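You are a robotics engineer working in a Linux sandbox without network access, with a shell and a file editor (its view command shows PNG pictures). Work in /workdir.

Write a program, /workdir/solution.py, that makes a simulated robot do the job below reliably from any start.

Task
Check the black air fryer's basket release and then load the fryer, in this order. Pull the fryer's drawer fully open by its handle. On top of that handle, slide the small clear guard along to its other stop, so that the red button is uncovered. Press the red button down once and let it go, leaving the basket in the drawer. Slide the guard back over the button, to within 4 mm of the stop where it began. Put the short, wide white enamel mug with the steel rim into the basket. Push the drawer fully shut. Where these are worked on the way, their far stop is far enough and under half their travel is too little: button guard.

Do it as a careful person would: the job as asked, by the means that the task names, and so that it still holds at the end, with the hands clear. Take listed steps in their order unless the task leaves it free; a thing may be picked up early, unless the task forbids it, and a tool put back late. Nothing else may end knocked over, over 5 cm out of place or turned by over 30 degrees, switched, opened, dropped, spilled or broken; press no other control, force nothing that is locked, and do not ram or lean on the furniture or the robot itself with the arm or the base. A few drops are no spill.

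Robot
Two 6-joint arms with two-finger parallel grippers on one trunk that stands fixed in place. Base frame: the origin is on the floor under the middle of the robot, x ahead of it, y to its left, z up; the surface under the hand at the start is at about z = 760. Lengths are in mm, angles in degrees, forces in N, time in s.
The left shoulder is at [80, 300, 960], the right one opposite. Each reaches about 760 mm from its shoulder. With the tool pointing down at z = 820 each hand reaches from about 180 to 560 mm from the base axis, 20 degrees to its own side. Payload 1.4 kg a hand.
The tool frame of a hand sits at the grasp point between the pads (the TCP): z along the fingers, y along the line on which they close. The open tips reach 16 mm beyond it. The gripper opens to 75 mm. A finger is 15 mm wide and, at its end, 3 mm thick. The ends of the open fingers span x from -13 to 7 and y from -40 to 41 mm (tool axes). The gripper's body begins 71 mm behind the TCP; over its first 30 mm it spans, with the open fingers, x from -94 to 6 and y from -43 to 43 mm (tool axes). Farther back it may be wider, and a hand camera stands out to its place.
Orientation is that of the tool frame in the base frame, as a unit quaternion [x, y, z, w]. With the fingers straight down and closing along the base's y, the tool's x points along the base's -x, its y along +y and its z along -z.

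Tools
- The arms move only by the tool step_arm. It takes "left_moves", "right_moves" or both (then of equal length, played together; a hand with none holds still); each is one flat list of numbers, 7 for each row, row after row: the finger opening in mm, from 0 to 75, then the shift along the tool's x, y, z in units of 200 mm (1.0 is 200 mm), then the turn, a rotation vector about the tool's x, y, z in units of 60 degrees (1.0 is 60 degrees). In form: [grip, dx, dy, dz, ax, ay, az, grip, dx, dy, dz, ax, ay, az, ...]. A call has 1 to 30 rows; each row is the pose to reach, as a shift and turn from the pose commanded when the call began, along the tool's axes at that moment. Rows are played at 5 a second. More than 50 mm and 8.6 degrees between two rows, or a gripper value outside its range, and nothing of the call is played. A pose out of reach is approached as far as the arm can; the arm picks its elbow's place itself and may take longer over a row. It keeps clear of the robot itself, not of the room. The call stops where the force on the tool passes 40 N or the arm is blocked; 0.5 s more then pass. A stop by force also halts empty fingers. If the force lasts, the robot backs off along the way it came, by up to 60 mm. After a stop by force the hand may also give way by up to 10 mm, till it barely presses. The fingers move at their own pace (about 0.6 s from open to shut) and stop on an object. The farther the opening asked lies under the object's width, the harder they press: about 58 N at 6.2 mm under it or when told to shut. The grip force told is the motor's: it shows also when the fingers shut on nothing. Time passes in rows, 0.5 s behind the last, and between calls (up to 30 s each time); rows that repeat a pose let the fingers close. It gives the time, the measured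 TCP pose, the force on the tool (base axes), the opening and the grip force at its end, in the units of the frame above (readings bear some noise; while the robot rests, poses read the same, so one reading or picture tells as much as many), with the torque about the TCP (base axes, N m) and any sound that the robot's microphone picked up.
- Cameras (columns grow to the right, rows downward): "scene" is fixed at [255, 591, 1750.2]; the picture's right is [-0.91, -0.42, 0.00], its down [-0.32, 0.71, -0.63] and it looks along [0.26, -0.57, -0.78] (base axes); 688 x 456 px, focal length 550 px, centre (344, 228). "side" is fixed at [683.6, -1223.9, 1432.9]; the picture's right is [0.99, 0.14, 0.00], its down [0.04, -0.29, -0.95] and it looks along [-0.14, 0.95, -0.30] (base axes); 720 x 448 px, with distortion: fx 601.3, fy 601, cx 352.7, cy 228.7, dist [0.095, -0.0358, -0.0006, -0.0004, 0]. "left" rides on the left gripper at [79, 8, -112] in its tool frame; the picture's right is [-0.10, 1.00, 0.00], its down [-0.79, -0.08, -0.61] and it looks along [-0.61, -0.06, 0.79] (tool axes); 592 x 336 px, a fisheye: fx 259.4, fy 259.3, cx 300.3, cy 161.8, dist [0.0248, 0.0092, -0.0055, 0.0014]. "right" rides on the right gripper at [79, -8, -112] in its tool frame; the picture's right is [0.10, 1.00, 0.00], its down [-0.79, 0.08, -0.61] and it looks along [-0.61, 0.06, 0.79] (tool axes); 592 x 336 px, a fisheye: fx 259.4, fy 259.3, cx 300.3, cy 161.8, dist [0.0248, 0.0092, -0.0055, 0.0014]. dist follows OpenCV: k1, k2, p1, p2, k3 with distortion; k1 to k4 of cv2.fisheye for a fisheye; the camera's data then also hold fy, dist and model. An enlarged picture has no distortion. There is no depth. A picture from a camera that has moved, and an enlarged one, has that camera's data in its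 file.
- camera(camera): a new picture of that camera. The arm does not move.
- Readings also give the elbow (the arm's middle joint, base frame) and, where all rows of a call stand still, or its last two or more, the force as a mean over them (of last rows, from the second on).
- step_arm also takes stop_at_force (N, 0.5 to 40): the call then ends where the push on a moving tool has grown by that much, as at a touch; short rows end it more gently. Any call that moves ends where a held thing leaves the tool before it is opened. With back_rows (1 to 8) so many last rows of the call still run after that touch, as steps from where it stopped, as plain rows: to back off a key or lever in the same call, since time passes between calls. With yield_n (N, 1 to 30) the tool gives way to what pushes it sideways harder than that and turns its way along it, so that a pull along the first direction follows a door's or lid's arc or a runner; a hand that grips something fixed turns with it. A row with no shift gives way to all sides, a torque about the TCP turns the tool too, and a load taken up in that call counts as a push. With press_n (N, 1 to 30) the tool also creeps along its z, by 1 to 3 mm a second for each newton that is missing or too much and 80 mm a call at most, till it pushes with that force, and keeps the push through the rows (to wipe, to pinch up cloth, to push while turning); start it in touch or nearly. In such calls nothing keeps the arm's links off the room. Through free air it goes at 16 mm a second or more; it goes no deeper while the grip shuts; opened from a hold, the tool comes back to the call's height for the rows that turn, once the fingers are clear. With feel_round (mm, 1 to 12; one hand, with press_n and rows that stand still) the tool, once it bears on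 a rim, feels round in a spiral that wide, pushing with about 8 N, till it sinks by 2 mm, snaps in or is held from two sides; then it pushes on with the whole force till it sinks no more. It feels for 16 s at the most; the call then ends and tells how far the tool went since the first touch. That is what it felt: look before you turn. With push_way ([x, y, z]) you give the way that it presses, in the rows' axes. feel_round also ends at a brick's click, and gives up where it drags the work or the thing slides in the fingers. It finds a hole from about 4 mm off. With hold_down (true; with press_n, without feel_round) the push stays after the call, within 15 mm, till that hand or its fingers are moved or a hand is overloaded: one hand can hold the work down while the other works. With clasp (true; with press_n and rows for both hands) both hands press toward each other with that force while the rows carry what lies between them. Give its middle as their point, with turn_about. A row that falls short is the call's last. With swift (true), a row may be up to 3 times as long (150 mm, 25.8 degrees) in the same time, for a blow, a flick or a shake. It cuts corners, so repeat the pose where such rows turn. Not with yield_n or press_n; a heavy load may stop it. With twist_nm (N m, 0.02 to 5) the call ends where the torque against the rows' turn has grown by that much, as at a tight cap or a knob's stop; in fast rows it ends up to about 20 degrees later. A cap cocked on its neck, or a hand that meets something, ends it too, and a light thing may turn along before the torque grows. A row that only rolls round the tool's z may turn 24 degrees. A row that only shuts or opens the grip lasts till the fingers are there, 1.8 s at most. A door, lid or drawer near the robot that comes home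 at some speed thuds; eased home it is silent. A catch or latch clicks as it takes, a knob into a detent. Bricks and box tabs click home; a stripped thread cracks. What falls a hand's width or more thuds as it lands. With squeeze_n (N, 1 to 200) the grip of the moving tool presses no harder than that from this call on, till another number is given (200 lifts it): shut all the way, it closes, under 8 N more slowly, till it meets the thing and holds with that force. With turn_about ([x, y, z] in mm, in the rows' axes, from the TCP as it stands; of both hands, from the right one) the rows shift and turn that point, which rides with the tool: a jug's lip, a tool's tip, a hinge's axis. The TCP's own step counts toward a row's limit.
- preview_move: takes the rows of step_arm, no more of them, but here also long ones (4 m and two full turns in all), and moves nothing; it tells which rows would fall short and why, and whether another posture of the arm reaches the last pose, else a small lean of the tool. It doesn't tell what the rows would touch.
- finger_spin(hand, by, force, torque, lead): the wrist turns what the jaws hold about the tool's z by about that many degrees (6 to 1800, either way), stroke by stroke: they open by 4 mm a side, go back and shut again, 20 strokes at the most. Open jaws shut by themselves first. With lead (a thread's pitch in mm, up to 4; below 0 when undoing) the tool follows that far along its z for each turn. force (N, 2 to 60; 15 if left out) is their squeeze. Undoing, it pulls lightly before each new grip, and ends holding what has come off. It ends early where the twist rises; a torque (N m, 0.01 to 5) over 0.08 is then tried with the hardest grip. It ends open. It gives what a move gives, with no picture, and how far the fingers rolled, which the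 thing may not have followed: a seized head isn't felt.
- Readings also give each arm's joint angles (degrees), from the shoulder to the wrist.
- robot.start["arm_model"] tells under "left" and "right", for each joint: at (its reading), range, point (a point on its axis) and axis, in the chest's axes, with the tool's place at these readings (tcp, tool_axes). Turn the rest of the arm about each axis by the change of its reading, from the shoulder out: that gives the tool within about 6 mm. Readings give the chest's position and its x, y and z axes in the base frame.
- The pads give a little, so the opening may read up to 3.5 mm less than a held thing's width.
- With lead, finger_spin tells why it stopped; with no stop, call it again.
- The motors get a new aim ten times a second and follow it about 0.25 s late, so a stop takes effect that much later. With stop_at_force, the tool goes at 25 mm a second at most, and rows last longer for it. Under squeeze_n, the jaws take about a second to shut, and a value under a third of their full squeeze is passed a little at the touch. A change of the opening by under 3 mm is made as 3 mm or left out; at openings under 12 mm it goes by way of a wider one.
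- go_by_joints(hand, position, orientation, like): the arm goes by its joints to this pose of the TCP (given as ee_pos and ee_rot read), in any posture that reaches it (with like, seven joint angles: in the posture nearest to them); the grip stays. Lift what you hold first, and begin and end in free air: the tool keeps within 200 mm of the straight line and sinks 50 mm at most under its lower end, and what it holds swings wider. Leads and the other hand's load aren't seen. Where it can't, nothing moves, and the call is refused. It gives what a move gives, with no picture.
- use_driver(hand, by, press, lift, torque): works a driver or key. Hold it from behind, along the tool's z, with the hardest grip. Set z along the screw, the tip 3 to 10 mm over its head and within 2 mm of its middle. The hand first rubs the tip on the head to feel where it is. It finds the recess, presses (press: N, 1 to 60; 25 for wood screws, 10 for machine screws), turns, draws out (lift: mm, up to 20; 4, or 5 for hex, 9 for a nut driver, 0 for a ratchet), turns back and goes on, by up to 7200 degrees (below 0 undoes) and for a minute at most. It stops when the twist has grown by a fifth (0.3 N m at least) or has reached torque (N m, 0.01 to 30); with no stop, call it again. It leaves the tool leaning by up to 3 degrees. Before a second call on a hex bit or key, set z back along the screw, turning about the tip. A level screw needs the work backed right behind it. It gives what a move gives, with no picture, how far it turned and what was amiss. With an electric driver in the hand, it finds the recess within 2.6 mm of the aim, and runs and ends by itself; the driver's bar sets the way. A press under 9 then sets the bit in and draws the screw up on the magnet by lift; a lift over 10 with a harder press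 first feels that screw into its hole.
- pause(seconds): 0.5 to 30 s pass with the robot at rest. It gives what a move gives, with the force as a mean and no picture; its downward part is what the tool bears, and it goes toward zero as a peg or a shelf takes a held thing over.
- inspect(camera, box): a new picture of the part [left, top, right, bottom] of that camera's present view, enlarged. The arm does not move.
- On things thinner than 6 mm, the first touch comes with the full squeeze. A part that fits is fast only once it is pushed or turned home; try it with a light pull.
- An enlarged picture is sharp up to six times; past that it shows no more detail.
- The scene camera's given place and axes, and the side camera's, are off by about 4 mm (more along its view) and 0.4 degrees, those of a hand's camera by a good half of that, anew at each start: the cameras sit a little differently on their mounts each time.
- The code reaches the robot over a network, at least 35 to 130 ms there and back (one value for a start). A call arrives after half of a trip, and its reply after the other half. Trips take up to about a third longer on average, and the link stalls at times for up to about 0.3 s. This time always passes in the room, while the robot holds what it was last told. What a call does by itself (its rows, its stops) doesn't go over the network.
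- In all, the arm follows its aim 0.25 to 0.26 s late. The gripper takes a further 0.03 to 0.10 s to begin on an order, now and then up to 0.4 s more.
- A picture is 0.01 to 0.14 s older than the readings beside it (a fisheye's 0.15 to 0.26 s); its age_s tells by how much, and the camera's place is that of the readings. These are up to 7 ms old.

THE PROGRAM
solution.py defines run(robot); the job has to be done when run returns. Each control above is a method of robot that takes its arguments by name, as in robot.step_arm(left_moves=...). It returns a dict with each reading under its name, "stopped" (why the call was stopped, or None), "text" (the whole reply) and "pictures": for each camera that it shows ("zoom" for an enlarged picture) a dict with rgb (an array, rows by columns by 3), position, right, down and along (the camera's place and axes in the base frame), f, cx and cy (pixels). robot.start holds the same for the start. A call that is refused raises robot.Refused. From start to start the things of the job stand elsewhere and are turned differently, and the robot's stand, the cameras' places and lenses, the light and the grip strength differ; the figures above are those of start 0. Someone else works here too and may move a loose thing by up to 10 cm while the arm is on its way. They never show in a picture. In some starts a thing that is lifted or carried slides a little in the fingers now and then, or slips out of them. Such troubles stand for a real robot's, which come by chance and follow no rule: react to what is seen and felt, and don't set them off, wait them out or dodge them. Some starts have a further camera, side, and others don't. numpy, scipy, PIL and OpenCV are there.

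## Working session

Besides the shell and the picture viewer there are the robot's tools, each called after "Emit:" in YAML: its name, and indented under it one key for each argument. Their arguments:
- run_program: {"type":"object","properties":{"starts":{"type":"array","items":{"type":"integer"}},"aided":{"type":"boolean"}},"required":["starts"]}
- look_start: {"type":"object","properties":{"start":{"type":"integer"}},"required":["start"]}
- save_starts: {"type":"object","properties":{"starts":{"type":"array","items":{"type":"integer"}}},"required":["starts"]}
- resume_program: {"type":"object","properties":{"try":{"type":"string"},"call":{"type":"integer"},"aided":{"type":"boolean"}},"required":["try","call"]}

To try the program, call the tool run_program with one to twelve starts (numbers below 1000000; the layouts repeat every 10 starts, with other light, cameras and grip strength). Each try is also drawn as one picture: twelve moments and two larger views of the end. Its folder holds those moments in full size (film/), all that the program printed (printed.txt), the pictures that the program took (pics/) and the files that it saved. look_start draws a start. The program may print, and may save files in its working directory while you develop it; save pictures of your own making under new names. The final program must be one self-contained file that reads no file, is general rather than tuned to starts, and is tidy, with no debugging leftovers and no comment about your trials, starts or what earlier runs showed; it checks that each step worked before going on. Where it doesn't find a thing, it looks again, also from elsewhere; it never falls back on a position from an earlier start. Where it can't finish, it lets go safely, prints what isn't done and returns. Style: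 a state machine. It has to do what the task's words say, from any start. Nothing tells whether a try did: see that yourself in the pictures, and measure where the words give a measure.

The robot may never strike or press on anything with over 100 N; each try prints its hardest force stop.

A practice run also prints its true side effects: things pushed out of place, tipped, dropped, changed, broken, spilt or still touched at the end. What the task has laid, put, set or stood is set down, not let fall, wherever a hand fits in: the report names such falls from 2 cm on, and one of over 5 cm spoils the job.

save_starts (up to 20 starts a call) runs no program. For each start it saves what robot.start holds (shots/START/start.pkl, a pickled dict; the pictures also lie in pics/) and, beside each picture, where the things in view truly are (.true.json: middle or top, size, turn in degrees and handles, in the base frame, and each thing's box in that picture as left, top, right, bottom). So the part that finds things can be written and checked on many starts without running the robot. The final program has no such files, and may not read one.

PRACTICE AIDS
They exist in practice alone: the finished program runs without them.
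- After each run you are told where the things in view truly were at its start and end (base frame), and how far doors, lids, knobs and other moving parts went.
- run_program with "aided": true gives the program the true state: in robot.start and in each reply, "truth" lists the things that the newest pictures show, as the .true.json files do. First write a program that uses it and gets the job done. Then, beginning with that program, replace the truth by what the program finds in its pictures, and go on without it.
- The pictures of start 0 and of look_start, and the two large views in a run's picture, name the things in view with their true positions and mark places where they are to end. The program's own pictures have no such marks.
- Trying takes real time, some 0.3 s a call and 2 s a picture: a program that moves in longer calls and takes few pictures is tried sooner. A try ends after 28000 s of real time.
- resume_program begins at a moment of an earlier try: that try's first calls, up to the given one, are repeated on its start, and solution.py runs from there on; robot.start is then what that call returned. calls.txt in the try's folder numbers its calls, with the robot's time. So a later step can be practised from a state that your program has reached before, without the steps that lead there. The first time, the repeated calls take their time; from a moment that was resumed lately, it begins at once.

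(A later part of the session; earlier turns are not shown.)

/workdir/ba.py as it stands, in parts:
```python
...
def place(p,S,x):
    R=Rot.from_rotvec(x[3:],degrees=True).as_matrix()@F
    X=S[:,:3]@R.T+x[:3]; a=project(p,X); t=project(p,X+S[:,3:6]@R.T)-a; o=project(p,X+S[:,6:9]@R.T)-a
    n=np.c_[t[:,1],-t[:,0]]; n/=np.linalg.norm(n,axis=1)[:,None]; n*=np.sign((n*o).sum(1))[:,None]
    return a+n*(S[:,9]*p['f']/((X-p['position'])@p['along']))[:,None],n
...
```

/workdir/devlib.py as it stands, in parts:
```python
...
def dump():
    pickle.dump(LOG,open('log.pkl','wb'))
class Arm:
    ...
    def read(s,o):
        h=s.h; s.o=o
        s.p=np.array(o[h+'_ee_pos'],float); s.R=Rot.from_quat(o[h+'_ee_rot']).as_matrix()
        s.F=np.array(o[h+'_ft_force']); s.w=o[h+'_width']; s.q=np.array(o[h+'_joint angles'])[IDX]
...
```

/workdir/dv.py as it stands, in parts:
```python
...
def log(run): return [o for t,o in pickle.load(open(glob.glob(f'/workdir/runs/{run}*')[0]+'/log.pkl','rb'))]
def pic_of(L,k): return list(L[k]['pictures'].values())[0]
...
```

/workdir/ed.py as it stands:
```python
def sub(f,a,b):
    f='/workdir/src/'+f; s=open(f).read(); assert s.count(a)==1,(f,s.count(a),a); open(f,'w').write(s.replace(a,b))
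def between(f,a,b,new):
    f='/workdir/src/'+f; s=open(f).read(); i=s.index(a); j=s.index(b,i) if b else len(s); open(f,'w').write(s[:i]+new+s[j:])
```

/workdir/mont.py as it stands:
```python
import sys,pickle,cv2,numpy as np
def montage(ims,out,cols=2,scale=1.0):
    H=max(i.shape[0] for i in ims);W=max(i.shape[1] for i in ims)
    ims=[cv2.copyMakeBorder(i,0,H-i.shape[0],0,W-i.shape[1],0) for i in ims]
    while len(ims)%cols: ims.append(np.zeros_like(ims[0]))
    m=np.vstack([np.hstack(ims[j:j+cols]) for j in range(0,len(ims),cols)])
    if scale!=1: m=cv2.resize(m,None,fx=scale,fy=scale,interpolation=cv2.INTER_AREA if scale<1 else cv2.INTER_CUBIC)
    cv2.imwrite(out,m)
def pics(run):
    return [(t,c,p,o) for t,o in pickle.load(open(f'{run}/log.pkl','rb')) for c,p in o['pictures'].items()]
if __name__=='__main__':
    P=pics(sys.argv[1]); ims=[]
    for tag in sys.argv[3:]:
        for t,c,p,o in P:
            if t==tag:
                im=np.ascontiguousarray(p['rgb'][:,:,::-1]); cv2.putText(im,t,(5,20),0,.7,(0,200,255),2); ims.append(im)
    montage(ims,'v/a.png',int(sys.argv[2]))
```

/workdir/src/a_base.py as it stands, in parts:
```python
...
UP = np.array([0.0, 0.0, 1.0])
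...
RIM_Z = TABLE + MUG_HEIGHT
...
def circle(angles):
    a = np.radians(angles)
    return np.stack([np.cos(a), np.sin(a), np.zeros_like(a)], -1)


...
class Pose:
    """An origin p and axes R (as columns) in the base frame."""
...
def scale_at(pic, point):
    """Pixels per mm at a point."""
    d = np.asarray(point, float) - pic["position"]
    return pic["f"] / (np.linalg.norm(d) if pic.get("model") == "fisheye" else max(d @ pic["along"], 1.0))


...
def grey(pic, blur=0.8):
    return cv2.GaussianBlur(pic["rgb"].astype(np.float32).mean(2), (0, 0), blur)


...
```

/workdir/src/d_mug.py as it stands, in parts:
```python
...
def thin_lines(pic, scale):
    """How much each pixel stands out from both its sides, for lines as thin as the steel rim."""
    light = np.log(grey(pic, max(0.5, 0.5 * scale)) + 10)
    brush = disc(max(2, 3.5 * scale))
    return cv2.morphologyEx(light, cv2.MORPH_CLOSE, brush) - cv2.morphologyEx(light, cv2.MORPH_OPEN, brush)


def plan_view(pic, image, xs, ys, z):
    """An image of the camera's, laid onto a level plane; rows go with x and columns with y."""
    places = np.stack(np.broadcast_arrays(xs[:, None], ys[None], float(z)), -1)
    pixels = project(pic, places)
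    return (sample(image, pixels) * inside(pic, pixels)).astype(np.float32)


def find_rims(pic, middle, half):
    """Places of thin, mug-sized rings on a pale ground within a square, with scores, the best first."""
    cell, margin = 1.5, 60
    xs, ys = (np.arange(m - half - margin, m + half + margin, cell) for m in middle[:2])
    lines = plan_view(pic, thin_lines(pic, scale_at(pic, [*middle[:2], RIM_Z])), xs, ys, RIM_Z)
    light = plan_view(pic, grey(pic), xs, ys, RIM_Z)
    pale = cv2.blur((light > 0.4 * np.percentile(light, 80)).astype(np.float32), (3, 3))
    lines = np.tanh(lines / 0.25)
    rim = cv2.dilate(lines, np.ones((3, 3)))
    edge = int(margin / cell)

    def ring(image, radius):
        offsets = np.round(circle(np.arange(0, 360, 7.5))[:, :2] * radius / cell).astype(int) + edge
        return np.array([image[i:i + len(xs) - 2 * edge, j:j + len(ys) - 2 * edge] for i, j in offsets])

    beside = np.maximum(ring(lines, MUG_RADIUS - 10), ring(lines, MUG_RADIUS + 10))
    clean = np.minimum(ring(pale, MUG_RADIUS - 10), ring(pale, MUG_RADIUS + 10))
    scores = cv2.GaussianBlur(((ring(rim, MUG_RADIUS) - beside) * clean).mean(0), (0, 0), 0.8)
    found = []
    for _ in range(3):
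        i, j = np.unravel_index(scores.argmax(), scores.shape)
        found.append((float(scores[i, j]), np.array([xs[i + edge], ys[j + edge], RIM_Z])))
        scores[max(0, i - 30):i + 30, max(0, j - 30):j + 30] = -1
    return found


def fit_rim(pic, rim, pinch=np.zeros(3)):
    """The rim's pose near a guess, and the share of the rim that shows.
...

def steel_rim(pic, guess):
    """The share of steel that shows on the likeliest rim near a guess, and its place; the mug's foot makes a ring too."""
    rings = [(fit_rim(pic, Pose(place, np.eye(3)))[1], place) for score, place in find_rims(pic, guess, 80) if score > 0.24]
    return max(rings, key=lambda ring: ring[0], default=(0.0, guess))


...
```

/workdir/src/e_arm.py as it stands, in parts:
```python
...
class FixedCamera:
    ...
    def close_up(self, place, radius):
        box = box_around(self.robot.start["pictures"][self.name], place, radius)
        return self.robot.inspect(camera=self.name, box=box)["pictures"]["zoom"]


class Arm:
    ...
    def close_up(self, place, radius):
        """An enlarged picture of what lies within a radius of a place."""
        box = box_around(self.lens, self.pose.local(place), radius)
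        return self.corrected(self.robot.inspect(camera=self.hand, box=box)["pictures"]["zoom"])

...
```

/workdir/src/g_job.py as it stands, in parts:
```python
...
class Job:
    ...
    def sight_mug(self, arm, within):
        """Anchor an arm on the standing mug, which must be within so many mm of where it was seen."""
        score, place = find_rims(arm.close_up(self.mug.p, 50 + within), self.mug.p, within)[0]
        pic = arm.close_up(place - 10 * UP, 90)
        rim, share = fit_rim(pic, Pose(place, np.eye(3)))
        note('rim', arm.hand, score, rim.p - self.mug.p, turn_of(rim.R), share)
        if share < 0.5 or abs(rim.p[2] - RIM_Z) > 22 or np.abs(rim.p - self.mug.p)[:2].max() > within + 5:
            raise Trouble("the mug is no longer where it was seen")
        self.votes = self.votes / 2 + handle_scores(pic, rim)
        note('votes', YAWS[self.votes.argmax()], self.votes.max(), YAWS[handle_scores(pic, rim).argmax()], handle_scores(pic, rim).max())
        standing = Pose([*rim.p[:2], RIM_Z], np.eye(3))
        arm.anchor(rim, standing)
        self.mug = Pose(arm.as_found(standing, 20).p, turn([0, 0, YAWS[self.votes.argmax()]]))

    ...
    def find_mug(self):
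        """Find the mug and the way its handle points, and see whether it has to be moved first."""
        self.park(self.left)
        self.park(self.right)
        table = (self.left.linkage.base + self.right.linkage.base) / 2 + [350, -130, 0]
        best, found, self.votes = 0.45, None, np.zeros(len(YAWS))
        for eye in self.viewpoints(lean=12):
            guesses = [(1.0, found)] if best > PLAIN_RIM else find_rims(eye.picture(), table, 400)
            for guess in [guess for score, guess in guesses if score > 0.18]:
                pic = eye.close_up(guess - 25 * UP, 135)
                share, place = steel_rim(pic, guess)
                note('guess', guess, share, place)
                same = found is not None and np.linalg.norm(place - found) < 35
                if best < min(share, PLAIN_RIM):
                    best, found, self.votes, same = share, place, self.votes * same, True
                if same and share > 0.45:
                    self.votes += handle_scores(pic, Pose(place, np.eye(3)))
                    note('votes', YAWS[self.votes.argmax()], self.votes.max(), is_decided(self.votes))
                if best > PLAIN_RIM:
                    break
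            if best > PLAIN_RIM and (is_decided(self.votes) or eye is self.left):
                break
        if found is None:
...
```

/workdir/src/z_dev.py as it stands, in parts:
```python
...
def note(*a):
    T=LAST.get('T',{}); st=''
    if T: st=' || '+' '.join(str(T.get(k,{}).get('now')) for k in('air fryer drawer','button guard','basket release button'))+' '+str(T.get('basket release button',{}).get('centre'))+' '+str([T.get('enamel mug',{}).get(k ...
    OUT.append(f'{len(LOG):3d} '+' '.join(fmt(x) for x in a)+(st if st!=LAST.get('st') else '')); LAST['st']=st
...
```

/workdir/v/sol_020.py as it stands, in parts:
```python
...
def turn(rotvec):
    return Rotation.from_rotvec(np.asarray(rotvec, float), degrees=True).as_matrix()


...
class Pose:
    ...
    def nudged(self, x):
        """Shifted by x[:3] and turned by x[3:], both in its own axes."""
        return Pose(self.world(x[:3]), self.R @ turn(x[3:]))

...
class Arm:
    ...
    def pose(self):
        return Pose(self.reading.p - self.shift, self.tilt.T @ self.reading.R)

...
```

View /workdir/v/a.png

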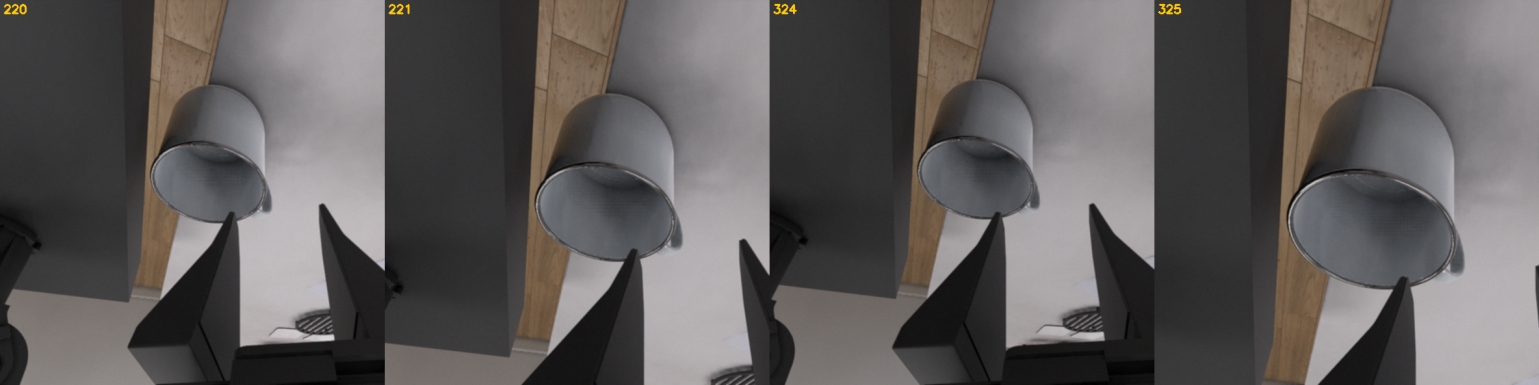

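```bash
cd /workdir && cat > t_sm.py <<'E'
from dv import *
def things(o):
    t=o.get('truth') or []
    return {x['name']:x for x in (t if isinstance(t,list) else t['things'])}
for run in sorted(glob.glob('runs/02[01]*')):
    L=[o for t,o in pickle.load(open(run+'/log.pkl','rb'))]; T={}; n=0; last=-9
    for k,o in enumerate(L):
        T.update(things(o))
        if k and 'zoom' in o.get('pictures',{}) and 'approach_mug' in o['stack'][:4] and k>last+1:
            last=k
            m=T['enamel mug']; t=np.r_[m['centre'][:2],RIM_Z]-14.5*circle(m['yaw'])
            s=''
            for dz in(-30,-20,-10,0,10):
                p=dict(pic_of(L,k)); p['position']=np.array(p['position'])+[0,0,dz]
                sc,q=find_rims(p,t,60)[0]
                p=dict(pic_of(L,k+1)); p['position']=np.array(p['position'])+[0,0,dz]
                r,sh=fit_rim(p,Pose(q,np.eye(3)))
                s+=f" | {sc:.2f} {sh:.2f} {r.p[2]-RIM_Z-dz:3.0f}"
            print(run[5:],k,o['args']['camera'][0],s,flush=True)
E
python3 t_sm.py
```

```text
020_start1626 120 r  | 0.25 0.89   9 | 0.50 0.88   9 | 0.64 0.86   9 | 0.56 0.87   8 | 0.39 0.88   8
020_start1626 151 r  | 0.30 0.84  12 | 0.62 0.88  12 | 0.69 0.89  12 | 0.48 0.89  12 | 0.32 0.91  12
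020_start1626 368 l  | 0.63 0.96  19 | 0.64 0.97  19 | 0.41 0.96  18 | 0.30 0.94  18 | 0.29 0.44 -44
020_start2737 197 l  | 0.21 0.21  26 | 0.46 0.77  11 | 0.56 0.76  11 | 0.40 0.73  11 | 0.32 0.70  10
020_start3155 20 r  | 0.39 0.70  12 | 0.50 0.69  12 | 0.47 0.69  12 | 0.31 0.66  13 | 0.24 0.64  13
020_start3155 215 l  | 0.22 0.90   9 | 0.55 0.90   8 | 0.74 0.88   8 | 0.57 0.84   8 | 0.32 0.83   8
020_start5170 198 l  | 0.55 0.77  23 | 0.45 0.76  23 | 0.30 0.78  23 | 0.26 0.73  23 | 0.29 0.55 -49
020_start6281 19 r  | 0.22 0.28  15 | 0.38 0.80   7 | 0.50 0.80   6 | 0.47 0.77   5 | 0.35 0.71   5
020_start6281 215 l  | 0.21 0.93   9 | 0.32 0.93   8 | 0.52 0.92   8 | 0.49 0.91   8 | 0.33 0.90   8
020_start7392 205 l  | 0.57 0.81  25 | 0.46 0.82  25 | 0.25 0.81  25 | 0.26 0.63 -44 | 0.32 0.61 -44
020_start8403 20 r  | 0.30 0.98  12 | 0.63 0.96  11 | 0.72 0.96  11 | 0.58 0.95  11 | 0.28 0.94  11
020_start8403 230 l  | 0.26 0.89  10 | 0.43 0.87  10 | 0.72 0.86  10 | 0.59 0.84  10 | 0.39 0.84  10
020_start9514 22 r  | 0.34 0.84  14 | 0.69 0.84  14 | 0.71 0.86  15 | 0.51 0.83  15 | 0.28 0.84  15
020_start9514 242 l  | 0.30 0.93  14 | 0.57 0.94  14 | 0.53 0.95  13 | 0.33 0.89  13 | 0.24 0.87  13
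021_start200 21 r  | 0.37 0.85  13 | 0.72 0.84  13 | 0.66 0.83  13 | 0.41 0.79  13 | 0.30 0.88  13
021_start200 220 l  | 0.28 0.73  21 | 0.25 0.74  21 | 0.19 0.33 -20 | 0.21 0.33 -20 | 0.21 0.47 -24
021_start200 246 l  | 0.29 0.71  19 | 0.29 0.73  19 | 0.19 0.34 -22 | 0.21 0.33 -23 | 0.21 0.46 -27
021_start200 272 l  | 0.29 0.68  21 | 0.27 0.72  21 | 0.19 0.33 -19 | 0.20 0.33 -19 | 0.21 0.47 -24
021_start200 298 l  | 0.27 0.70  22 | 0.25 0.70  21 | 0.19 0.34 -22 | 0.21 0.32 -21 | 0.21 0.48 -26
021_start200 324 l  | 0.29 0.78  21 | 0.29 0.82  21 | 0.18 0.33 -20 | 0.20 0.32 -20 | 0.22 0.41 -24
021_start202 199 l  | 0.59 0.86  25 | 0.39 0.83  25 | 0.25 0.83  25 | 0.28 0.43 -44 | 0.34 0.60 -47
021_start202 255 l  | 0.58 0.88  24 | 0.48 0.90  23 | 0.32 0.85  23 | 0.26 0.87  23 | 0.32 0.46 -42
021_start203 19 r  | 0.27 0.83  13 | 0.53 0.80  12 | 0.60 0.80  13 | 0.49 0.76  12 | 0.27 0.73  13
021_start203 218 r  | 0.32 0.82  14 | 0.57 0.81  14 | 0.61 0.82  14 | 0.46 0.83  15 | 0.26 0.82  15
021_start203 252 l  | 0.26 0.89  15 | 0.57 0.89  14 | 0.60 0.89  14 | 0.44 0.86  13 | 0.39 0.86  13
021_start206 193 l  | 0.59 0.90  17 | 0.65 0.91  17 | 0.43 0.87  16 | 0.29 0.87  16 | 0.28 0.50 -42
021_start206 238 r  | 0.31 0.92  14 | 0.61 0.93  14 | 0.69 0.93  14 | 0.47 0.92  14 | 0.27 0.95  14
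021_start206 275 l  | 0.52 0.78  21 | 0.56 0.78  21 | 0.36 0.80  21 | 0.26 0.80  21 | 0.27 0.53 -45
021_start208 205 l  | 0.37 0.77  18 | 0.51 0.77  18 | 0.36 0.79  18 | 0.27 0.76  18 | 0.24 0.77  18
021_start209 203 l  | 0.31 0.94  16 | 0.62 0.96  16 | 0.55 0.93  16 | 0.32 0.94  16 | 0.28 0.94  16
```

```bash
cd /workdir && cat replay.py; python3 - <<'E'
from ed import *
between('d_mug.py','def find_rims(','    pale = cv2.blur','''def find_rims(pic, middle, half):
    """Places of thin, mug-sized rings on a pale ground within a level square, with scores, the best first."""
    cell, margin = 1.5, 60
    xs, ys = (np.arange(m - half - margin, m + half + margin, cell) for m in middle[:2])
    lines = plan_view(pic, thin_lines(pic, scale_at(pic, middle)), xs, ys, middle[2])
    light = plan_view(pic, grey(pic), xs, ys, middle[2])
''')
sub('d_mug.py','np.array([xs[i + edge], ys[j + edge], RIM_Z])','np.array([xs[i + edge], ys[j + edge], middle[2]])')
between('d_mug.py','def steel_rim(','YAWS = ','''def steel_rim(pic, guess, within):
    """The share of steel that shows on the likeliest rim near a guess, and its place.

    The mug's foot makes a ring too, and to a hand's camera the rim may seem higher or lower than it is.
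    """
    rises = (-8, 0, 8, 16) if np.linalg.norm(pic["position"] - guess) < 500 else (0,)
    rings = [ring for rise in rises for ring in find_rims(pic, guess + rise * UP, within) if ring[0] > 0.2]
    places = [place for _, place in sorted(rings, key=lambda ring: -ring[0])[:5]]
    fits = [(fit_rim(pic, Pose(place, np.eye(3)))[1], place) for place in places]
    return max(fits, key=lambda fit: fit[0], default=(0.0, guess))


''')
sub('g_job.py','''        score, place = find_rims(arm.close_up(self.mug.p, 50 + within), self.mug.p, within)[0]
''','''        _, place = steel_rim(arm.close_up(self.mug.p, 55 + within), self.mug.p, within)
''')
sub('g_job.py',"note('rim', arm.hand, score,","note('rim', arm.hand, _,")
sub('g_job.py','steel_rim(pic, guess)','steel_rim(pic, guess, 80)')
sub('g_job.py','+ [350, -130, 0]','+ [350, -130, RIM_Z]')
sub('g_job.py','share, place, self.votes * same, True','share, np.r_[place[:2], RIM_Z], self.votes * same, True')
sub('g_job.py','abs(rim.p[2] - RIM_Z) > 22','abs(rim.p[2] - RIM_Z) > 28')
E
cat > t_sm.py <<'E'
from dv import *
def things(o):
    t=o.get('truth') or []
    return {x['name']:x for x in (t if isinstance(t,list) else t['things'])}
for run in sorted(glob.glob('runs/02[01]*')):
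    L=[o for t,o in pickle.load(open(run+'/log.pkl','rb'))]; T={}; n=0; last=-9
    for k,o in enumerate(L):
        T.update(things(o))
        if k and 'zoom' in o.get('pictures',{}) and 'approach_mug' in o['stack'][:4] and k>last+1:
            last=k
            m=T['enamel mug']; t=np.r_[m['centre'][:2],RIM_Z]-14.5*circle(m['yaw'])
            p=dict(pic_of(L,k)); p['position']=np.array(p['position'])+[0,0,-10]; t0=time.time()
            sc,q=steel_rim(p,t,60); dt=time.time()-t0
            p=dict(pic_of(L,k+1)); p['position']=np.array(p['position'])+[0,0,-10]
            r,sh=fit_rim(p,Pose(q,np.eye(3)))
            print(f"{run[14:]}{o['args']['camera'][0]} {sc:.2f} {sh:.2f} {r.p[2]-RIM_Z:3.0f} {dt:.1f}s",end=' | ',flush=True)
E
python3 t_sm.py
```

```text
"""replay(run, upto): run the program on logged replies; returns job when call `upto` has been answered and the next one is asked (or stop_in function returns)."""
from dv import *
import dv
exec(open('/workdir/src/z_dev.py').read().split('_run=run')[0], dv.__dict__)
from dv import things,truemug,fmt
class Halt(BaseException): pass
class Fake:
    class Refused(Exception): pass
    def __init__(s,L,upto): s.L=L; s.k=0; s.start=L[0]; s.upto=upto
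    def __getattr__(s,n):
        def g(**k):
            s.k+=1
            if s.k>s.upto or s.k>=len(s.L): raise Halt
            o=s.L[s.k]
            if set(k)!=set(o['args']): print('diverged at',s.k,n,list(k),list(o['args'])); raise Halt
            dv.LOG.append(0); dv.LAST.setdefault('T',{}).update(things(o))
            return o
        return g
def replay(run,upto,hook=None):
    L=log(run); r=Fake(L,upto); box={}
    dv.LOG[:]=[0]; dv.OUT[:]=[]; dv.LAST.clear()
    init=dv.Job.__init__
    def i2(self,robot): init(self,robot); box['job']=self
    dv.Job.__init__=i2
    try: dv.run(r)
    except Halt: pass
    finally: dv.Job.__init__=init
    return box['job'],L
1626r 0.88 0.88  -1 0.3s | 1626r 0.86 0.89   2 0.3s | 1626l 0.95 0.96   8 0.3s | 2737l 0.78 0.78   1 0.3s | 3155r 0.65 0.68   2 0.4s | 3155l 0.90 0.91  -2 0.3s | 5170l 0.74 0.75  13 0.5s | 6281r 0.74 0.79  -3 0.4s | 6281l 0.93 0.92  -2 0.3s | 7392l 0.80 0.82  15 0.4s | 8403r 0.94 0.99   1 0.3s | 8403l 0.89 0.89   0 0.3s | 9514r 0.85 0.85   4 0.3s | 9514l 0.87 0.93   4 0.4s | 200r 0.82 0.80   3 0.3s | 200l 0.61 0.74  10 0.3s | 200l 0.57 0.76   9 0.3s | 200l 0.60 0.74  11 0.2s | 200l 0.58 0.69  11 0.4s | 200l 0.64 0.78  11 0.3s | 202l 0.83 0.84  15 0.4s | 202l 0.90 0.89  14 0.4s | 203r 0.85 0.83   3 0.3s | 203r 0.82 0.79   4 0.3s | 203l 0.90 0.88   4 0.3s | 206l 0.83 0.87   6 0.3s | 206r 0.93 0.92   4 0.3s | 206l 0.78 0.78  11 0.4s | 208l 0.79 0.78   8 0.4s | 209l 0.92 0.96   6 0.3s | 
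```

```bash
cd /workdir && cat > t_heldget.py <<'E'
import pickle,glob,numpy as np
src=open('v/sol_020.py').read().split('_run=run')[0]
g={}; exec(src,g)
class Halt(BaseException): pass
class Fake:
    class Refused(Exception): pass
    def __init__(s,L): s.L=L; s.k=0; s.start=L[0]
    def __getattr__(s,n):
        def f(**k):
            s.k+=1
            if s.k>=len(s.L) or set(k)!=set(s.L[s.k]['args']): print('div',s.k); raise Halt
            return s.L[s.k]
        return f
out=[]; orig=g['Job'].sight_held; fr=g['fit_rim']; box={}
def fit(pic,rim,pinch=np.zeros(3)):
    box['pic']=pic; return fr(pic,rim,pinch)
g['fit_rim']=fit
def held(self,arm):
    orig(self,arm); out.append((run,arm.hand,box['pic'],(arm.pose.p,arm.pose.R),(self.held.p,self.held.R)))
g['Job'].sight_held=held
for run in sorted(glob.glob('runs/020*'))[:6]:
    L=[o for t,o in pickle.load(open(run+'/log.pkl','rb'))]
    try: g['run'](Fake(L))
    except Halt: pass
    print(run,len(out),flush=True)
pickle.dump(out,open('v/held.pkl','wb'))
E
time python3 t_heldget.py
cat > t_held.py <<'E'
from dv import *
def hanging_rim(pic, hand, held):
    fits=[]
    for slid,swung in [(0,0)]+list(product((0,-8,-16),(0,-14,14,-28,28)))[1:]:
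        guess = hand @ Pose(np.zeros(3), turn([0, swung, 0])) @ held.nudged([0,0,slid,0,0,0])
        fits.append(fit_rim(pic, guess, hand.R[:, 1]))
        if fits[0][1]>0.42: break
    return max(fits,key=lambda f:f[1]),len(fits)
rng=np.random.default_rng(0); res=[]
for run,h,pic,P,H in pickle.load(open('v/held.pkl','rb')):
    P,H=Pose(*P),Pose(*H); true=P@H; s0=fit_rim(pic,true,P.R[:,1])[1]
    sl,sw=rng.uniform(0,14),rng.uniform(-25,25)
    G=(Pose(np.zeros(3),turn([0,-sw,0]))@H).nudged([0,0,sl,0,0,0])
    r1,s1=fit_rim(pic,P@G,P.R[:,1]); (r2,s2),n=hanging_rim(pic,P,G)
    e=lambda r:(np.linalg.norm(r.p-true.p),np.degrees(np.linalg.norm(r.R[:,2]-true.R[:,2])))
    res.append([s0,sl,sw,s1,*e(r1),s2,*e(r2),n])
res=np.array(res); np.set_printoptions(precision=1); res[:,[0,3,6]]*=100; print(res.round().astype(int))
E
python3 t_held.py
```

```text
move_mug: there is no way to bring the mug to a better place
move_mug: there is no way to bring the mug to a better place
move_mug: the mug is no longer where it was seen
runs/020_start1626 8
runs/020_start2737 13
runs/020_start3155 21
runs/020_start5170 26
runs/020_start6281 34
runs/020_start7392 39
[[ 57   9 -12  58   0   1  58   0   1   1]
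 [ 61   1 -24  63   0   1  63   0   1   1]
 [ 56  11  21  56   1   1  56   1   1   1]
 [ 58   8  11  29   8  14  60   1   1  15]
 [ 56   8  22  30   5  12  56   1   1  15]
 [ 53  11 -25  16  15  21  54   0   0  15]
 [ 51  12 -23  31  35  13  51   0   0  15]
 [ 59  10 -16  57   0   1  57   0   1   1]
 [ 51  12   2  54   1   0  54   1   0   1]
 [ 53   4  -4  50   1   1  50   1   1   1]
 [ 53   0 -19  54   0   1  54   0   1   1]
 [ 48   9   7  48   0   1  48   0   1   1]
 [ 63   9  -6  63   0   1  63   0   1   1]
 [ 55  14  24  23  16  31  56   0   1  15]
 [ 51  10   8  58   0   0  58   0   0   1]
 [ 50  10  -6  51   0   1  51   0   1   1]
 [ 52   2  11  52   0   0  52   0   0   1]
 [ 52   7  -9  37   6   4  55   0   0  15]
 [ 56   7  19  54   0   1  54   0   1   1]
 [ 47  13  -7  33  19   6  53   0   1  15]
 [ 61   8  -9  62   2   1  62   2   1   1]
 [ 46   8  -8  47   0   1  47   0   1   1]
 [ 48   5  20  37   3   3  49   0   0  15]
 [ 43   3   6  43   3   2  43   3   2   1]
 [ 55   1  17  60   0   0  60   0   0   1]
 [ 46  11 -13  55   2   5  55   2   5   1]
 [ 46  12 -22  34   6   8  48   0   0  15]
 [ 44   5 -17  42   0   1  46   0   0  15]
 [ 50   6  15  53   0   0  53   0   0   1]
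 [ 45   3 -22  34  10   6  47   0   0  15]
 [ 49   6 -15  39   6   5  49   0   0  15]
 [ 45   1   4  45   0   0  45   0   0   1]
 [ 51   4   9  51   0   0  51   0   0   1]
 [ 59   3  22  57   1   1  57   1   1   1]
 [ 48   5 -20  30  65  19  51   0   1  15]
 [ 46   9  21  46   0   1  46   0   1   1]
 [ 55   6  23  26  10  18  59   0   1  15]
 [ 52   7  -4  51   0   0  51   0   0   1]
 [ 70   9  25  37  12  13  71   0   1  15]]
real	1m55.664s
user	1m52.666s
sys	0m3.144s
```

```bash
cd /workdir && cat build.sh && wc -l src/*.py && cat src/a_base.py src/d_mug.py
```

```text
#!/bin/bash
cd /workdir; if [ "$1" = final ]; then cat src/[a-y]_*.py | grep -v '^ *note(' > solution.py; else cat src/[a-z]_*.py > solution.py; fi; python3 -m py_compile solution.py
  196 src/a_base.py
  201 src/b_handle.py
   50 src/c_find.py
  149 src/d_mug.py
  266 src/e_arm.py
  198 src/f_plan.py
  544 src/g_job.py
   40 src/z_dev.py
 1644 total
"""Check an air fryer's basket release, then load the fryer with the enamel mug.

The right hand works the drawer, the guard and the button. The left hand holds
the handle up while the button is pressed, and sets the mug into the basket.
Lengths are in mm and angles in degrees. The fryer's own axes have their origin
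on top of the red button: u into the fryer, v to its left, w up.
"""
from collections import Counter, namedtuple
from itertools import islice, product

import cv2
import numpy as np
from scipy.interpolate import PchipInterpolator
from scipy.ndimage import gaussian_filter1d, map_coordinates
from scipy.optimize import least_squares, minimize
from scipy.spatial.transform import Rotation

UP = np.array([0.0, 0.0, 1.0])
TABLE = 760.0
SAFE_Z = TABLE + 275.0
STAND_X, STAND_Z = 163.0, 865.0  # the front and the top of the robot's own stand

# The fryer.
BUTTON_Z = TABLE + 195.0
BODY_U = 160.0
BASKET_U = 159.0
BASKET_RADIUS = 102.3
BASKET_RIM_W = -18.0
BASKET_FLOOR_W = -150.0
DRAWER_TRAVEL = 235.0
GUARD_TRAVEL = 22.0
BUTTON_TRAVEL = 5.0

# The mug.
MUG_RADIUS = 40.0
MUG_HEIGHT = 76.5
RIM_Z = TABLE + MUG_HEIGHT
GRASP_DEPTH = 12.0


class Trouble(Exception):
    """A step did not work out."""


# ---------------------------------------------------------------- geometry

def unit(v):
    v = np.asarray(v, float)
    return v / np.linalg.norm(v)


def turn(rotvec):
    return Rotation.from_rotvec(np.asarray(rotvec, float), degrees=True).as_matrix()


def turn_of(matrix):
    return Rotation.from_matrix(matrix).as_rotvec(degrees=True)


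def heading(v):
    return float(np.degrees(np.arctan2(v[1], v[0])))


def wrap(angle):
    return (angle + 180.0) % 360.0 - 180.0


def circle(angles):
    a = np.radians(angles)
    return np.stack([np.cos(a), np.sin(a), np.zeros_like(a)], -1)


def tool_axes(yaw, lean, roll=0.0):
    """Fingers pointing down, then leaning forward by lean along the heading yaw."""
    return turn([0, 0, yaw]) @ turn([0, -lean, 0]) @ np.diag([-1.0, 1.0, -1.0]) @ turn([0, 0, roll])


class Pose:
    """An origin p and axes R (as columns) in the base frame."""

    def __init__(self, p, R):
        self.p, self.R = np.array(p, float), np.array(R, float)

    def world(self, local):
        return np.asarray(local, float) @ self.R.T + self.p

    def local(self, world):
        return (np.asarray(world, float) - self.p) @ self.R

    def moved(self, shift):
        return Pose(self.p + shift, self.R)

    def nudged(self, x):
        """Shifted by x[:3] and turned by x[3:], both in its own axes."""
        return Pose(self.world(x[:3]), self.R @ turn(x[3:]))

    def inverse(self):
        return Pose(-self.p @ self.R, self.R.T)

    def __matmul__(self, other):
        return Pose(self.world(other.p), self.R @ other.R)


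# ---------------------------------------------------------------- pictures

def project(pic, points):
    """Pixel coordinates of base-frame points; pixel centres lie at halves."""
    d = np.asarray(points, float) - pic["position"]
    x, y, z = d @ pic["right"], d @ pic["down"], d @ pic["along"]
    if pic.get("model") == "fisheye":
        r = np.hypot(x, y) + 1e-9
        t = np.arctan2(r, z)
        gain = t * np.polyval(np.r_[pic["dist"][::-1], 1.0], t * t) / r
        a, b = x * gain, y * gain
    else:
        z = np.maximum(z, 1e-3)
        a, b = x / z, y / z
        if pic.get("model") == "radial":
            k1, k2, _, _, k3 = pic["dist"]
            gain = np.polyval([k3, k2, k1, 1.0], np.minimum(a * a + b * b, 1.0))
            a, b = a * gain, b * gain
    return np.stack([pic["cx"] + pic["f"] * a, pic["cy"] + pic.get("fy", pic["f"]) * b], -1)


def ray(pic, pixel):
    """The direction in which a pixel looks."""
    axes = np.array([pic["right"], pic["down"], pic["along"]])
    start = (np.asarray(pixel, float) - [pic["cx"], pic["cy"]]) / pic["f"]
    fit = least_squares(lambda s: project(pic, pic["position"] + np.r_[s, 1.0] @ axes) - pixel, start)
    return unit(np.r_[fit.x, 1.0] @ axes)


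def at_height(pic, pixel, z):
    way = ray(pic, pixel)
    return pic["position"] + way * (z - pic["position"][2]) / min(way[2], -1e-3)


def inside(pic, pixels, margin=2.0):
    height, width = pic["rgb"].shape[:2]
    x, y = pixels[..., 0], pixels[..., 1]
    return (x > margin) & (x < width - margin) & (y > margin) & (y < height - margin)


def sample(image, pixels):
    return map_coordinates(image, [pixels[..., 1] - 0.5, pixels[..., 0] - 0.5], order=1, mode="nearest")


def scale_at(pic, point):
    """Pixels per mm at a point."""
    d = np.asarray(point, float) - pic["position"]
    return pic["f"] / (np.linalg.norm(d) if pic.get("model") == "fisheye" else max(d @ pic["along"], 1.0))


def box_around(pic, place, radius):
    """The square part of a picture that shows what lies within a radius of a place."""
    height, width = pic["rgb"].shape[:2]
    half = np.clip(radius * scale_at(pic, place), 30, height / 2 - 1)
    middle = np.clip(project(pic, place), half, [width - half, height - half])
    return np.r_[middle - half, middle + half].astype(int).tolist()


def grey(pic, blur=0.8):
    return cv2.GaussianBlur(pic["rgb"].astype(np.float32).mean(2), (0, 0), blur)


def disc(radius):
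    return cv2.getStructuringElement(cv2.MORPH_ELLIPSE, (2 * int(radius) + 1,) * 2)


def redness(pic, blur=0.8):
    rgb = cv2.GaussianBlur(pic["rgb"].astype(np.float32), (0, 0), blur)
    return rgb[..., 0] - np.maximum(rgb[..., 1], rgb[..., 2])


def red_spots(pic):
    """Middle and area of each clearly red patch."""
    red = redness(pic)
    mask = (red > 28) & (red > 0.2 * cv2.GaussianBlur(pic["rgb"][..., 0].astype(np.float32), (0, 0), 0.8))
    _, _, stats, middles = cv2.connectedComponentsWithStats(mask.astype(np.uint8))
    return [(middle + 0.5, area) for middle, area in zip(middles[1:], stats[1:, cv2.CC_STAT_AREA])]


def softened(misses, scale):
    """Misses shrunk so that those far beyond a scale hardly count in a least-squares fit."""
    return np.sign(misses) * scale * np.sqrt(np.log1p((misses / scale) ** 2))


def steepest(read, at, normals, reach):
    """The steepest drop in what read gives along each normal, and how far it is to be trusted."""
    steps = np.arange(-reach - 1, reach + 1.01, 0.5)
    values = read(at[:, None] + steps[:, None] * normals[:, None])
    drop = -np.gradient(gaussian_filter1d(values, 1, axis=1), 0.5, axis=1)
    best, rows = drop[:, 1:-1].argmax(1) + 1, np.arange(len(at))
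    before, peak, after = drop[rows, best - 1], drop[rows, best], drop[rows, best + 1]
    fine = np.clip(0.5 * (before - after) / (before - 2 * peak + after - 1e-9), -0.5, 0.5)
    return at + normals * (steps[best] + 0.5 * fine)[:, None], np.clip((peak - 2) / 8, 0, 1)

# ---------------------------------------------------------------- finding the mug

def thin_lines(pic, scale):
    """How much each pixel stands out from both its sides, for lines as thin as the steel rim."""
    light = np.log(grey(pic, max(0.5, 0.5 * scale)) + 10)
    brush = disc(max(2, 3.5 * scale))
    return cv2.morphologyEx(light, cv2.MORPH_CLOSE, brush) - cv2.morphologyEx(light, cv2.MORPH_OPEN, brush)


def plan_view(pic, image, xs, ys, z):
    """An image of the camera's, laid onto a level plane; rows go with x and columns with y."""
    places = np.stack(np.broadcast_arrays(xs[:, None], ys[None], float(z)), -1)
    pixels = project(pic, places)
    return (sample(image, pixels) * inside(pic, pixels)).astype(np.float32)


def find_rims(pic, middle, half):
    """Places of thin, mug-sized rings on a pale ground within a level square, with scores, the best first."""
    cell, margin = 1.5, 60
    xs, ys = (np.arange(m - half - margin, m + half + margin, cell) for m in middle[:2])
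    lines = plan_view(pic, thin_lines(pic, scale_at(pic, middle)), xs, ys, middle[2])
    light = plan_view(pic, grey(pic), xs, ys, middle[2])
    pale = cv2.blur((light > 0.4 * np.percentile(light, 80)).astype(np.float32), (3, 3))
    lines = np.tanh(lines / 0.25)
    rim = cv2.dilate(lines, np.ones((3, 3)))
    edge = int(margin / cell)

    def ring(image, radius):
        offsets = np.round(circle(np.arange(0, 360, 7.5))[:, :2] * radius / cell).astype(int) + edge
        return np.array([image[i:i + len(xs) - 2 * edge, j:j + len(ys) - 2 * edge] for i, j in offsets])

    beside = np.maximum(ring(lines, MUG_RADIUS - 10), ring(lines, MUG_RADIUS + 10))
    clean = np.minimum(ring(pale, MUG_RADIUS - 10), ring(pale, MUG_RADIUS + 10))
    scores = cv2.GaussianBlur(((ring(rim, MUG_RADIUS) - beside) * clean).mean(0), (0, 0), 0.8)
    found = []
    for _ in range(3):
        i, j = np.unravel_index(scores.argmax(), scores.shape)
        found.append((float(scores[i, j]), np.array([xs[i + edge], ys[j + edge], middle[2]])))
        scores[max(0, i - 30):i + 30, max(0, j - 30):j + 30] = -1
    return found


def fit_rim(pic, rim, pinch=np.zeros(3)):
    """The rim's pose near a guess, and the share of the rim that shows.

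    pinch is the line along which fingers hold the mug, if any: it can only slide and pivot across that.
    """
    scale, light = scale_at(pic, rim.p), grey(pic)
    levels = (75 * np.log(light / 9 + 1)).astype(np.uint8)
    glint = cv2.absdiff(levels, cv2.medianBlur(levels, 2 * int(4.5 * scale) + 1))
    steel = cv2.GaussianBlur(np.tanh(glint / np.float32(14)), (0, 0), 0.8 * scale)
    pale = cv2.erode((light > 0.3 * np.percentile(light, 85)).astype(np.float32), np.ones((int(3 * scale) + 1,) * 2))
    ring, start = circle(np.arange(0, 360, 4.0)), rim

    def outline(pose):
        at = project(pic, pose.world(MUG_RADIUS * ring))
        along = np.roll(at, 1, 0) - np.roll(at, -1, 0)
        normals = along[:, ::-1] * [1, -1] / np.linalg.norm(along, axis=1, keepdims=True)
        return at, normals * np.sign(((at - at.mean(0)) * normals).sum())

    for reach in (9, 6, 3.5, 2):
        at, normals = outline(rim)
        steps = np.linspace(-reach, reach, 41) * scale
        pixels, aside = at[:, None] + steps[:, None] * normals[:, None], 4 * scale * normals[:, None]
        values = (sample(steel, pixels) - sample(steel, pixels - aside)) * sample(pale, pixels - aside)
        found = at + steps[values.argmax(1), None] * normals
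        trust = np.clip(values.max(1) / 0.4, 0, 1) * inside(pic, found)

        def misses(x):
            at, normals = outline(rim.nudged(np.r_[x, 0]))
            return ((at - found) * normals).sum(1) / scale

        def cost(x):
            pose = rim.nudged(np.r_[x, 0])
            shift, lean = pose.p - start.p, np.degrees(pose.R[:, 2] - start.R[:, 2])
            return np.r_[trust * softened(misses(x), reach / 4), lean / 5, shift / 50, 4 * shift @ pinch, lean @ pinch]

        x = least_squares(cost, np.zeros(5)).x
        share = np.mean(trust * (np.abs(misses(x)) < 1.0))
        rim = rim.nudged(np.r_[x, 0])
    return rim, share


def steel_rim(pic, guess, within):
    """The share of steel that shows on the likeliest rim near a guess, and its place.

    The mug's foot makes a ring too, and to a hand's camera the rim may seem higher or lower than it is.
    """
    rises = (-8, 0, 8, 16) if np.linalg.norm(pic["position"] - guess) < 500 else (0,)
    rings = [ring for rise in rises for ring in find_rims(pic, guess + rise * UP, within) if ring[0] > 0.2]
    places = [place for _, place in sorted(rings, key=lambda ring: -ring[0])[:5]]
    fits = [(fit_rim(pic, Pose(place, np.eye(3)))[1], place) for place in places]
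    return max(fits, key=lambda fit: fit[0], default=(0.0, guess))


YAWS = np.arange(0, 360, 5.0)


def handle_scores(pic, rim):
    """For each of YAWS, how plainly the picture shows the mug's handle pointing that way."""
    scale = scale_at(pic, rim.p)
    light = np.log(grey(pic, max(0.8, 0.4 * scale)) + 10)
    pale = cv2.erode((light > np.percentile(light, 80) - 1.1).astype(np.float32), np.ones((int(5 * scale) + 1,) * 2))
    r, z = PchipInterpolator(np.linspace(0, 1, 8), [(45, -9), (52, -8), (60, -11), (66, -19), (68, -30), (65, -41),
                                                    (57, -51), (46, -58)])(np.linspace(0, 1, 20)).T
    straps = np.array([np.c_[r, np.full_like(r, v), z] for v in (-5.5, 5.5)])
    scores = []
    for yaw in YAWS:
        places = rim.nudged([0, 0, 0, 0, 0, yaw]).world(straps)
        at = project(pic, places)
        along = np.gradient(at, axis=1)
        normals = along[..., ::-1] * [1, -1] / (np.linalg.norm(along, axis=-1, keepdims=True) + 1e-9)
        values = sample(light, at[..., None, :] + np.arange(-2.5, 2.6, 0.5)[:, None] * scale * normals[..., None, :])
        strength = np.abs(np.diff(values[..., 2:] - values[..., :-2], axis=-1)).max(-1)
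        sight = rim.local(places[..., None, :] + np.arange(0, 160, 4.0)[:, None] * unit(pic["position"] - rim.p))
        hidden = ((np.hypot(sight[..., 0], sight[..., 1]) < 44) & (sight[..., 2] < 4)).any(-1)
        scores.append(np.sum((np.tanh(strength / 0.03) - 0.45) * ~hidden * sample(pale, at) * inside(pic, at)))
    return gaussian_filter1d(scores, 1.0, mode="wrap")


def is_decided(votes):
    """Whether the scores for the handle single out one way."""
    elsewhere = np.abs(wrap(YAWS - YAWS[votes.argmax()])) > 30
    return votes.max() > max(votes[elsewhere].max(), 0) + 6


def clutter(pic, mug):
    """A function that tells the sharpest edge on the table round some places, leaving out the mug's own."""
    cell = 3.0
    xs, ys = (np.arange(m - 450, m + 450, cell) for m in mug.p[:2])
    own = np.zeros(pic["rgb"].shape[:2], np.float32)
    ring = circle(np.arange(0, 360, 20.0)) * [78, 70, 0] + [10, 0, 0]
    outline = project(pic, mug.world(np.vstack([ring + 6 * UP, ring - MUG_HEIGHT * UP])))
    cv2.fillConvexPoly(own, cv2.convexHull(outline.astype(np.int32)), 1)
    light = cv2.GaussianBlur(np.log(plan_view(pic, grey(pic), xs, ys, TABLE) + 10), (0, 0), 1.0)
    sharp = np.hypot(*np.gradient(light)) + (light < np.percentile(light[light > 3], 80) - 0.7)
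    sharp *= 1 - plan_view(pic, own, xs, ys, TABLE)
    near = cv2.dilate(sharp, disc(72 / cell))
    return lambda places: map_coordinates(near, ((places[:, :2] - [xs[0], ys[0]]) / cell).T, order=0, cval=1).max()


def pale_area(pic, middle, radius):
    """How many square mm of a level disc look pale."""
    cell = 2.0
    xs, ys = (np.arange(m - radius, m + radius, cell) for m in middle[:2])
    light = grey(pic)
    pale = plan_view(pic, light, xs, ys, middle[2]) > 0.45 * np.percentile(light, 95)
    return cell ** 2 * np.sum(pale & (np.hypot(xs[:, None] - middle[0], ys - middle[1]) < radius))
```

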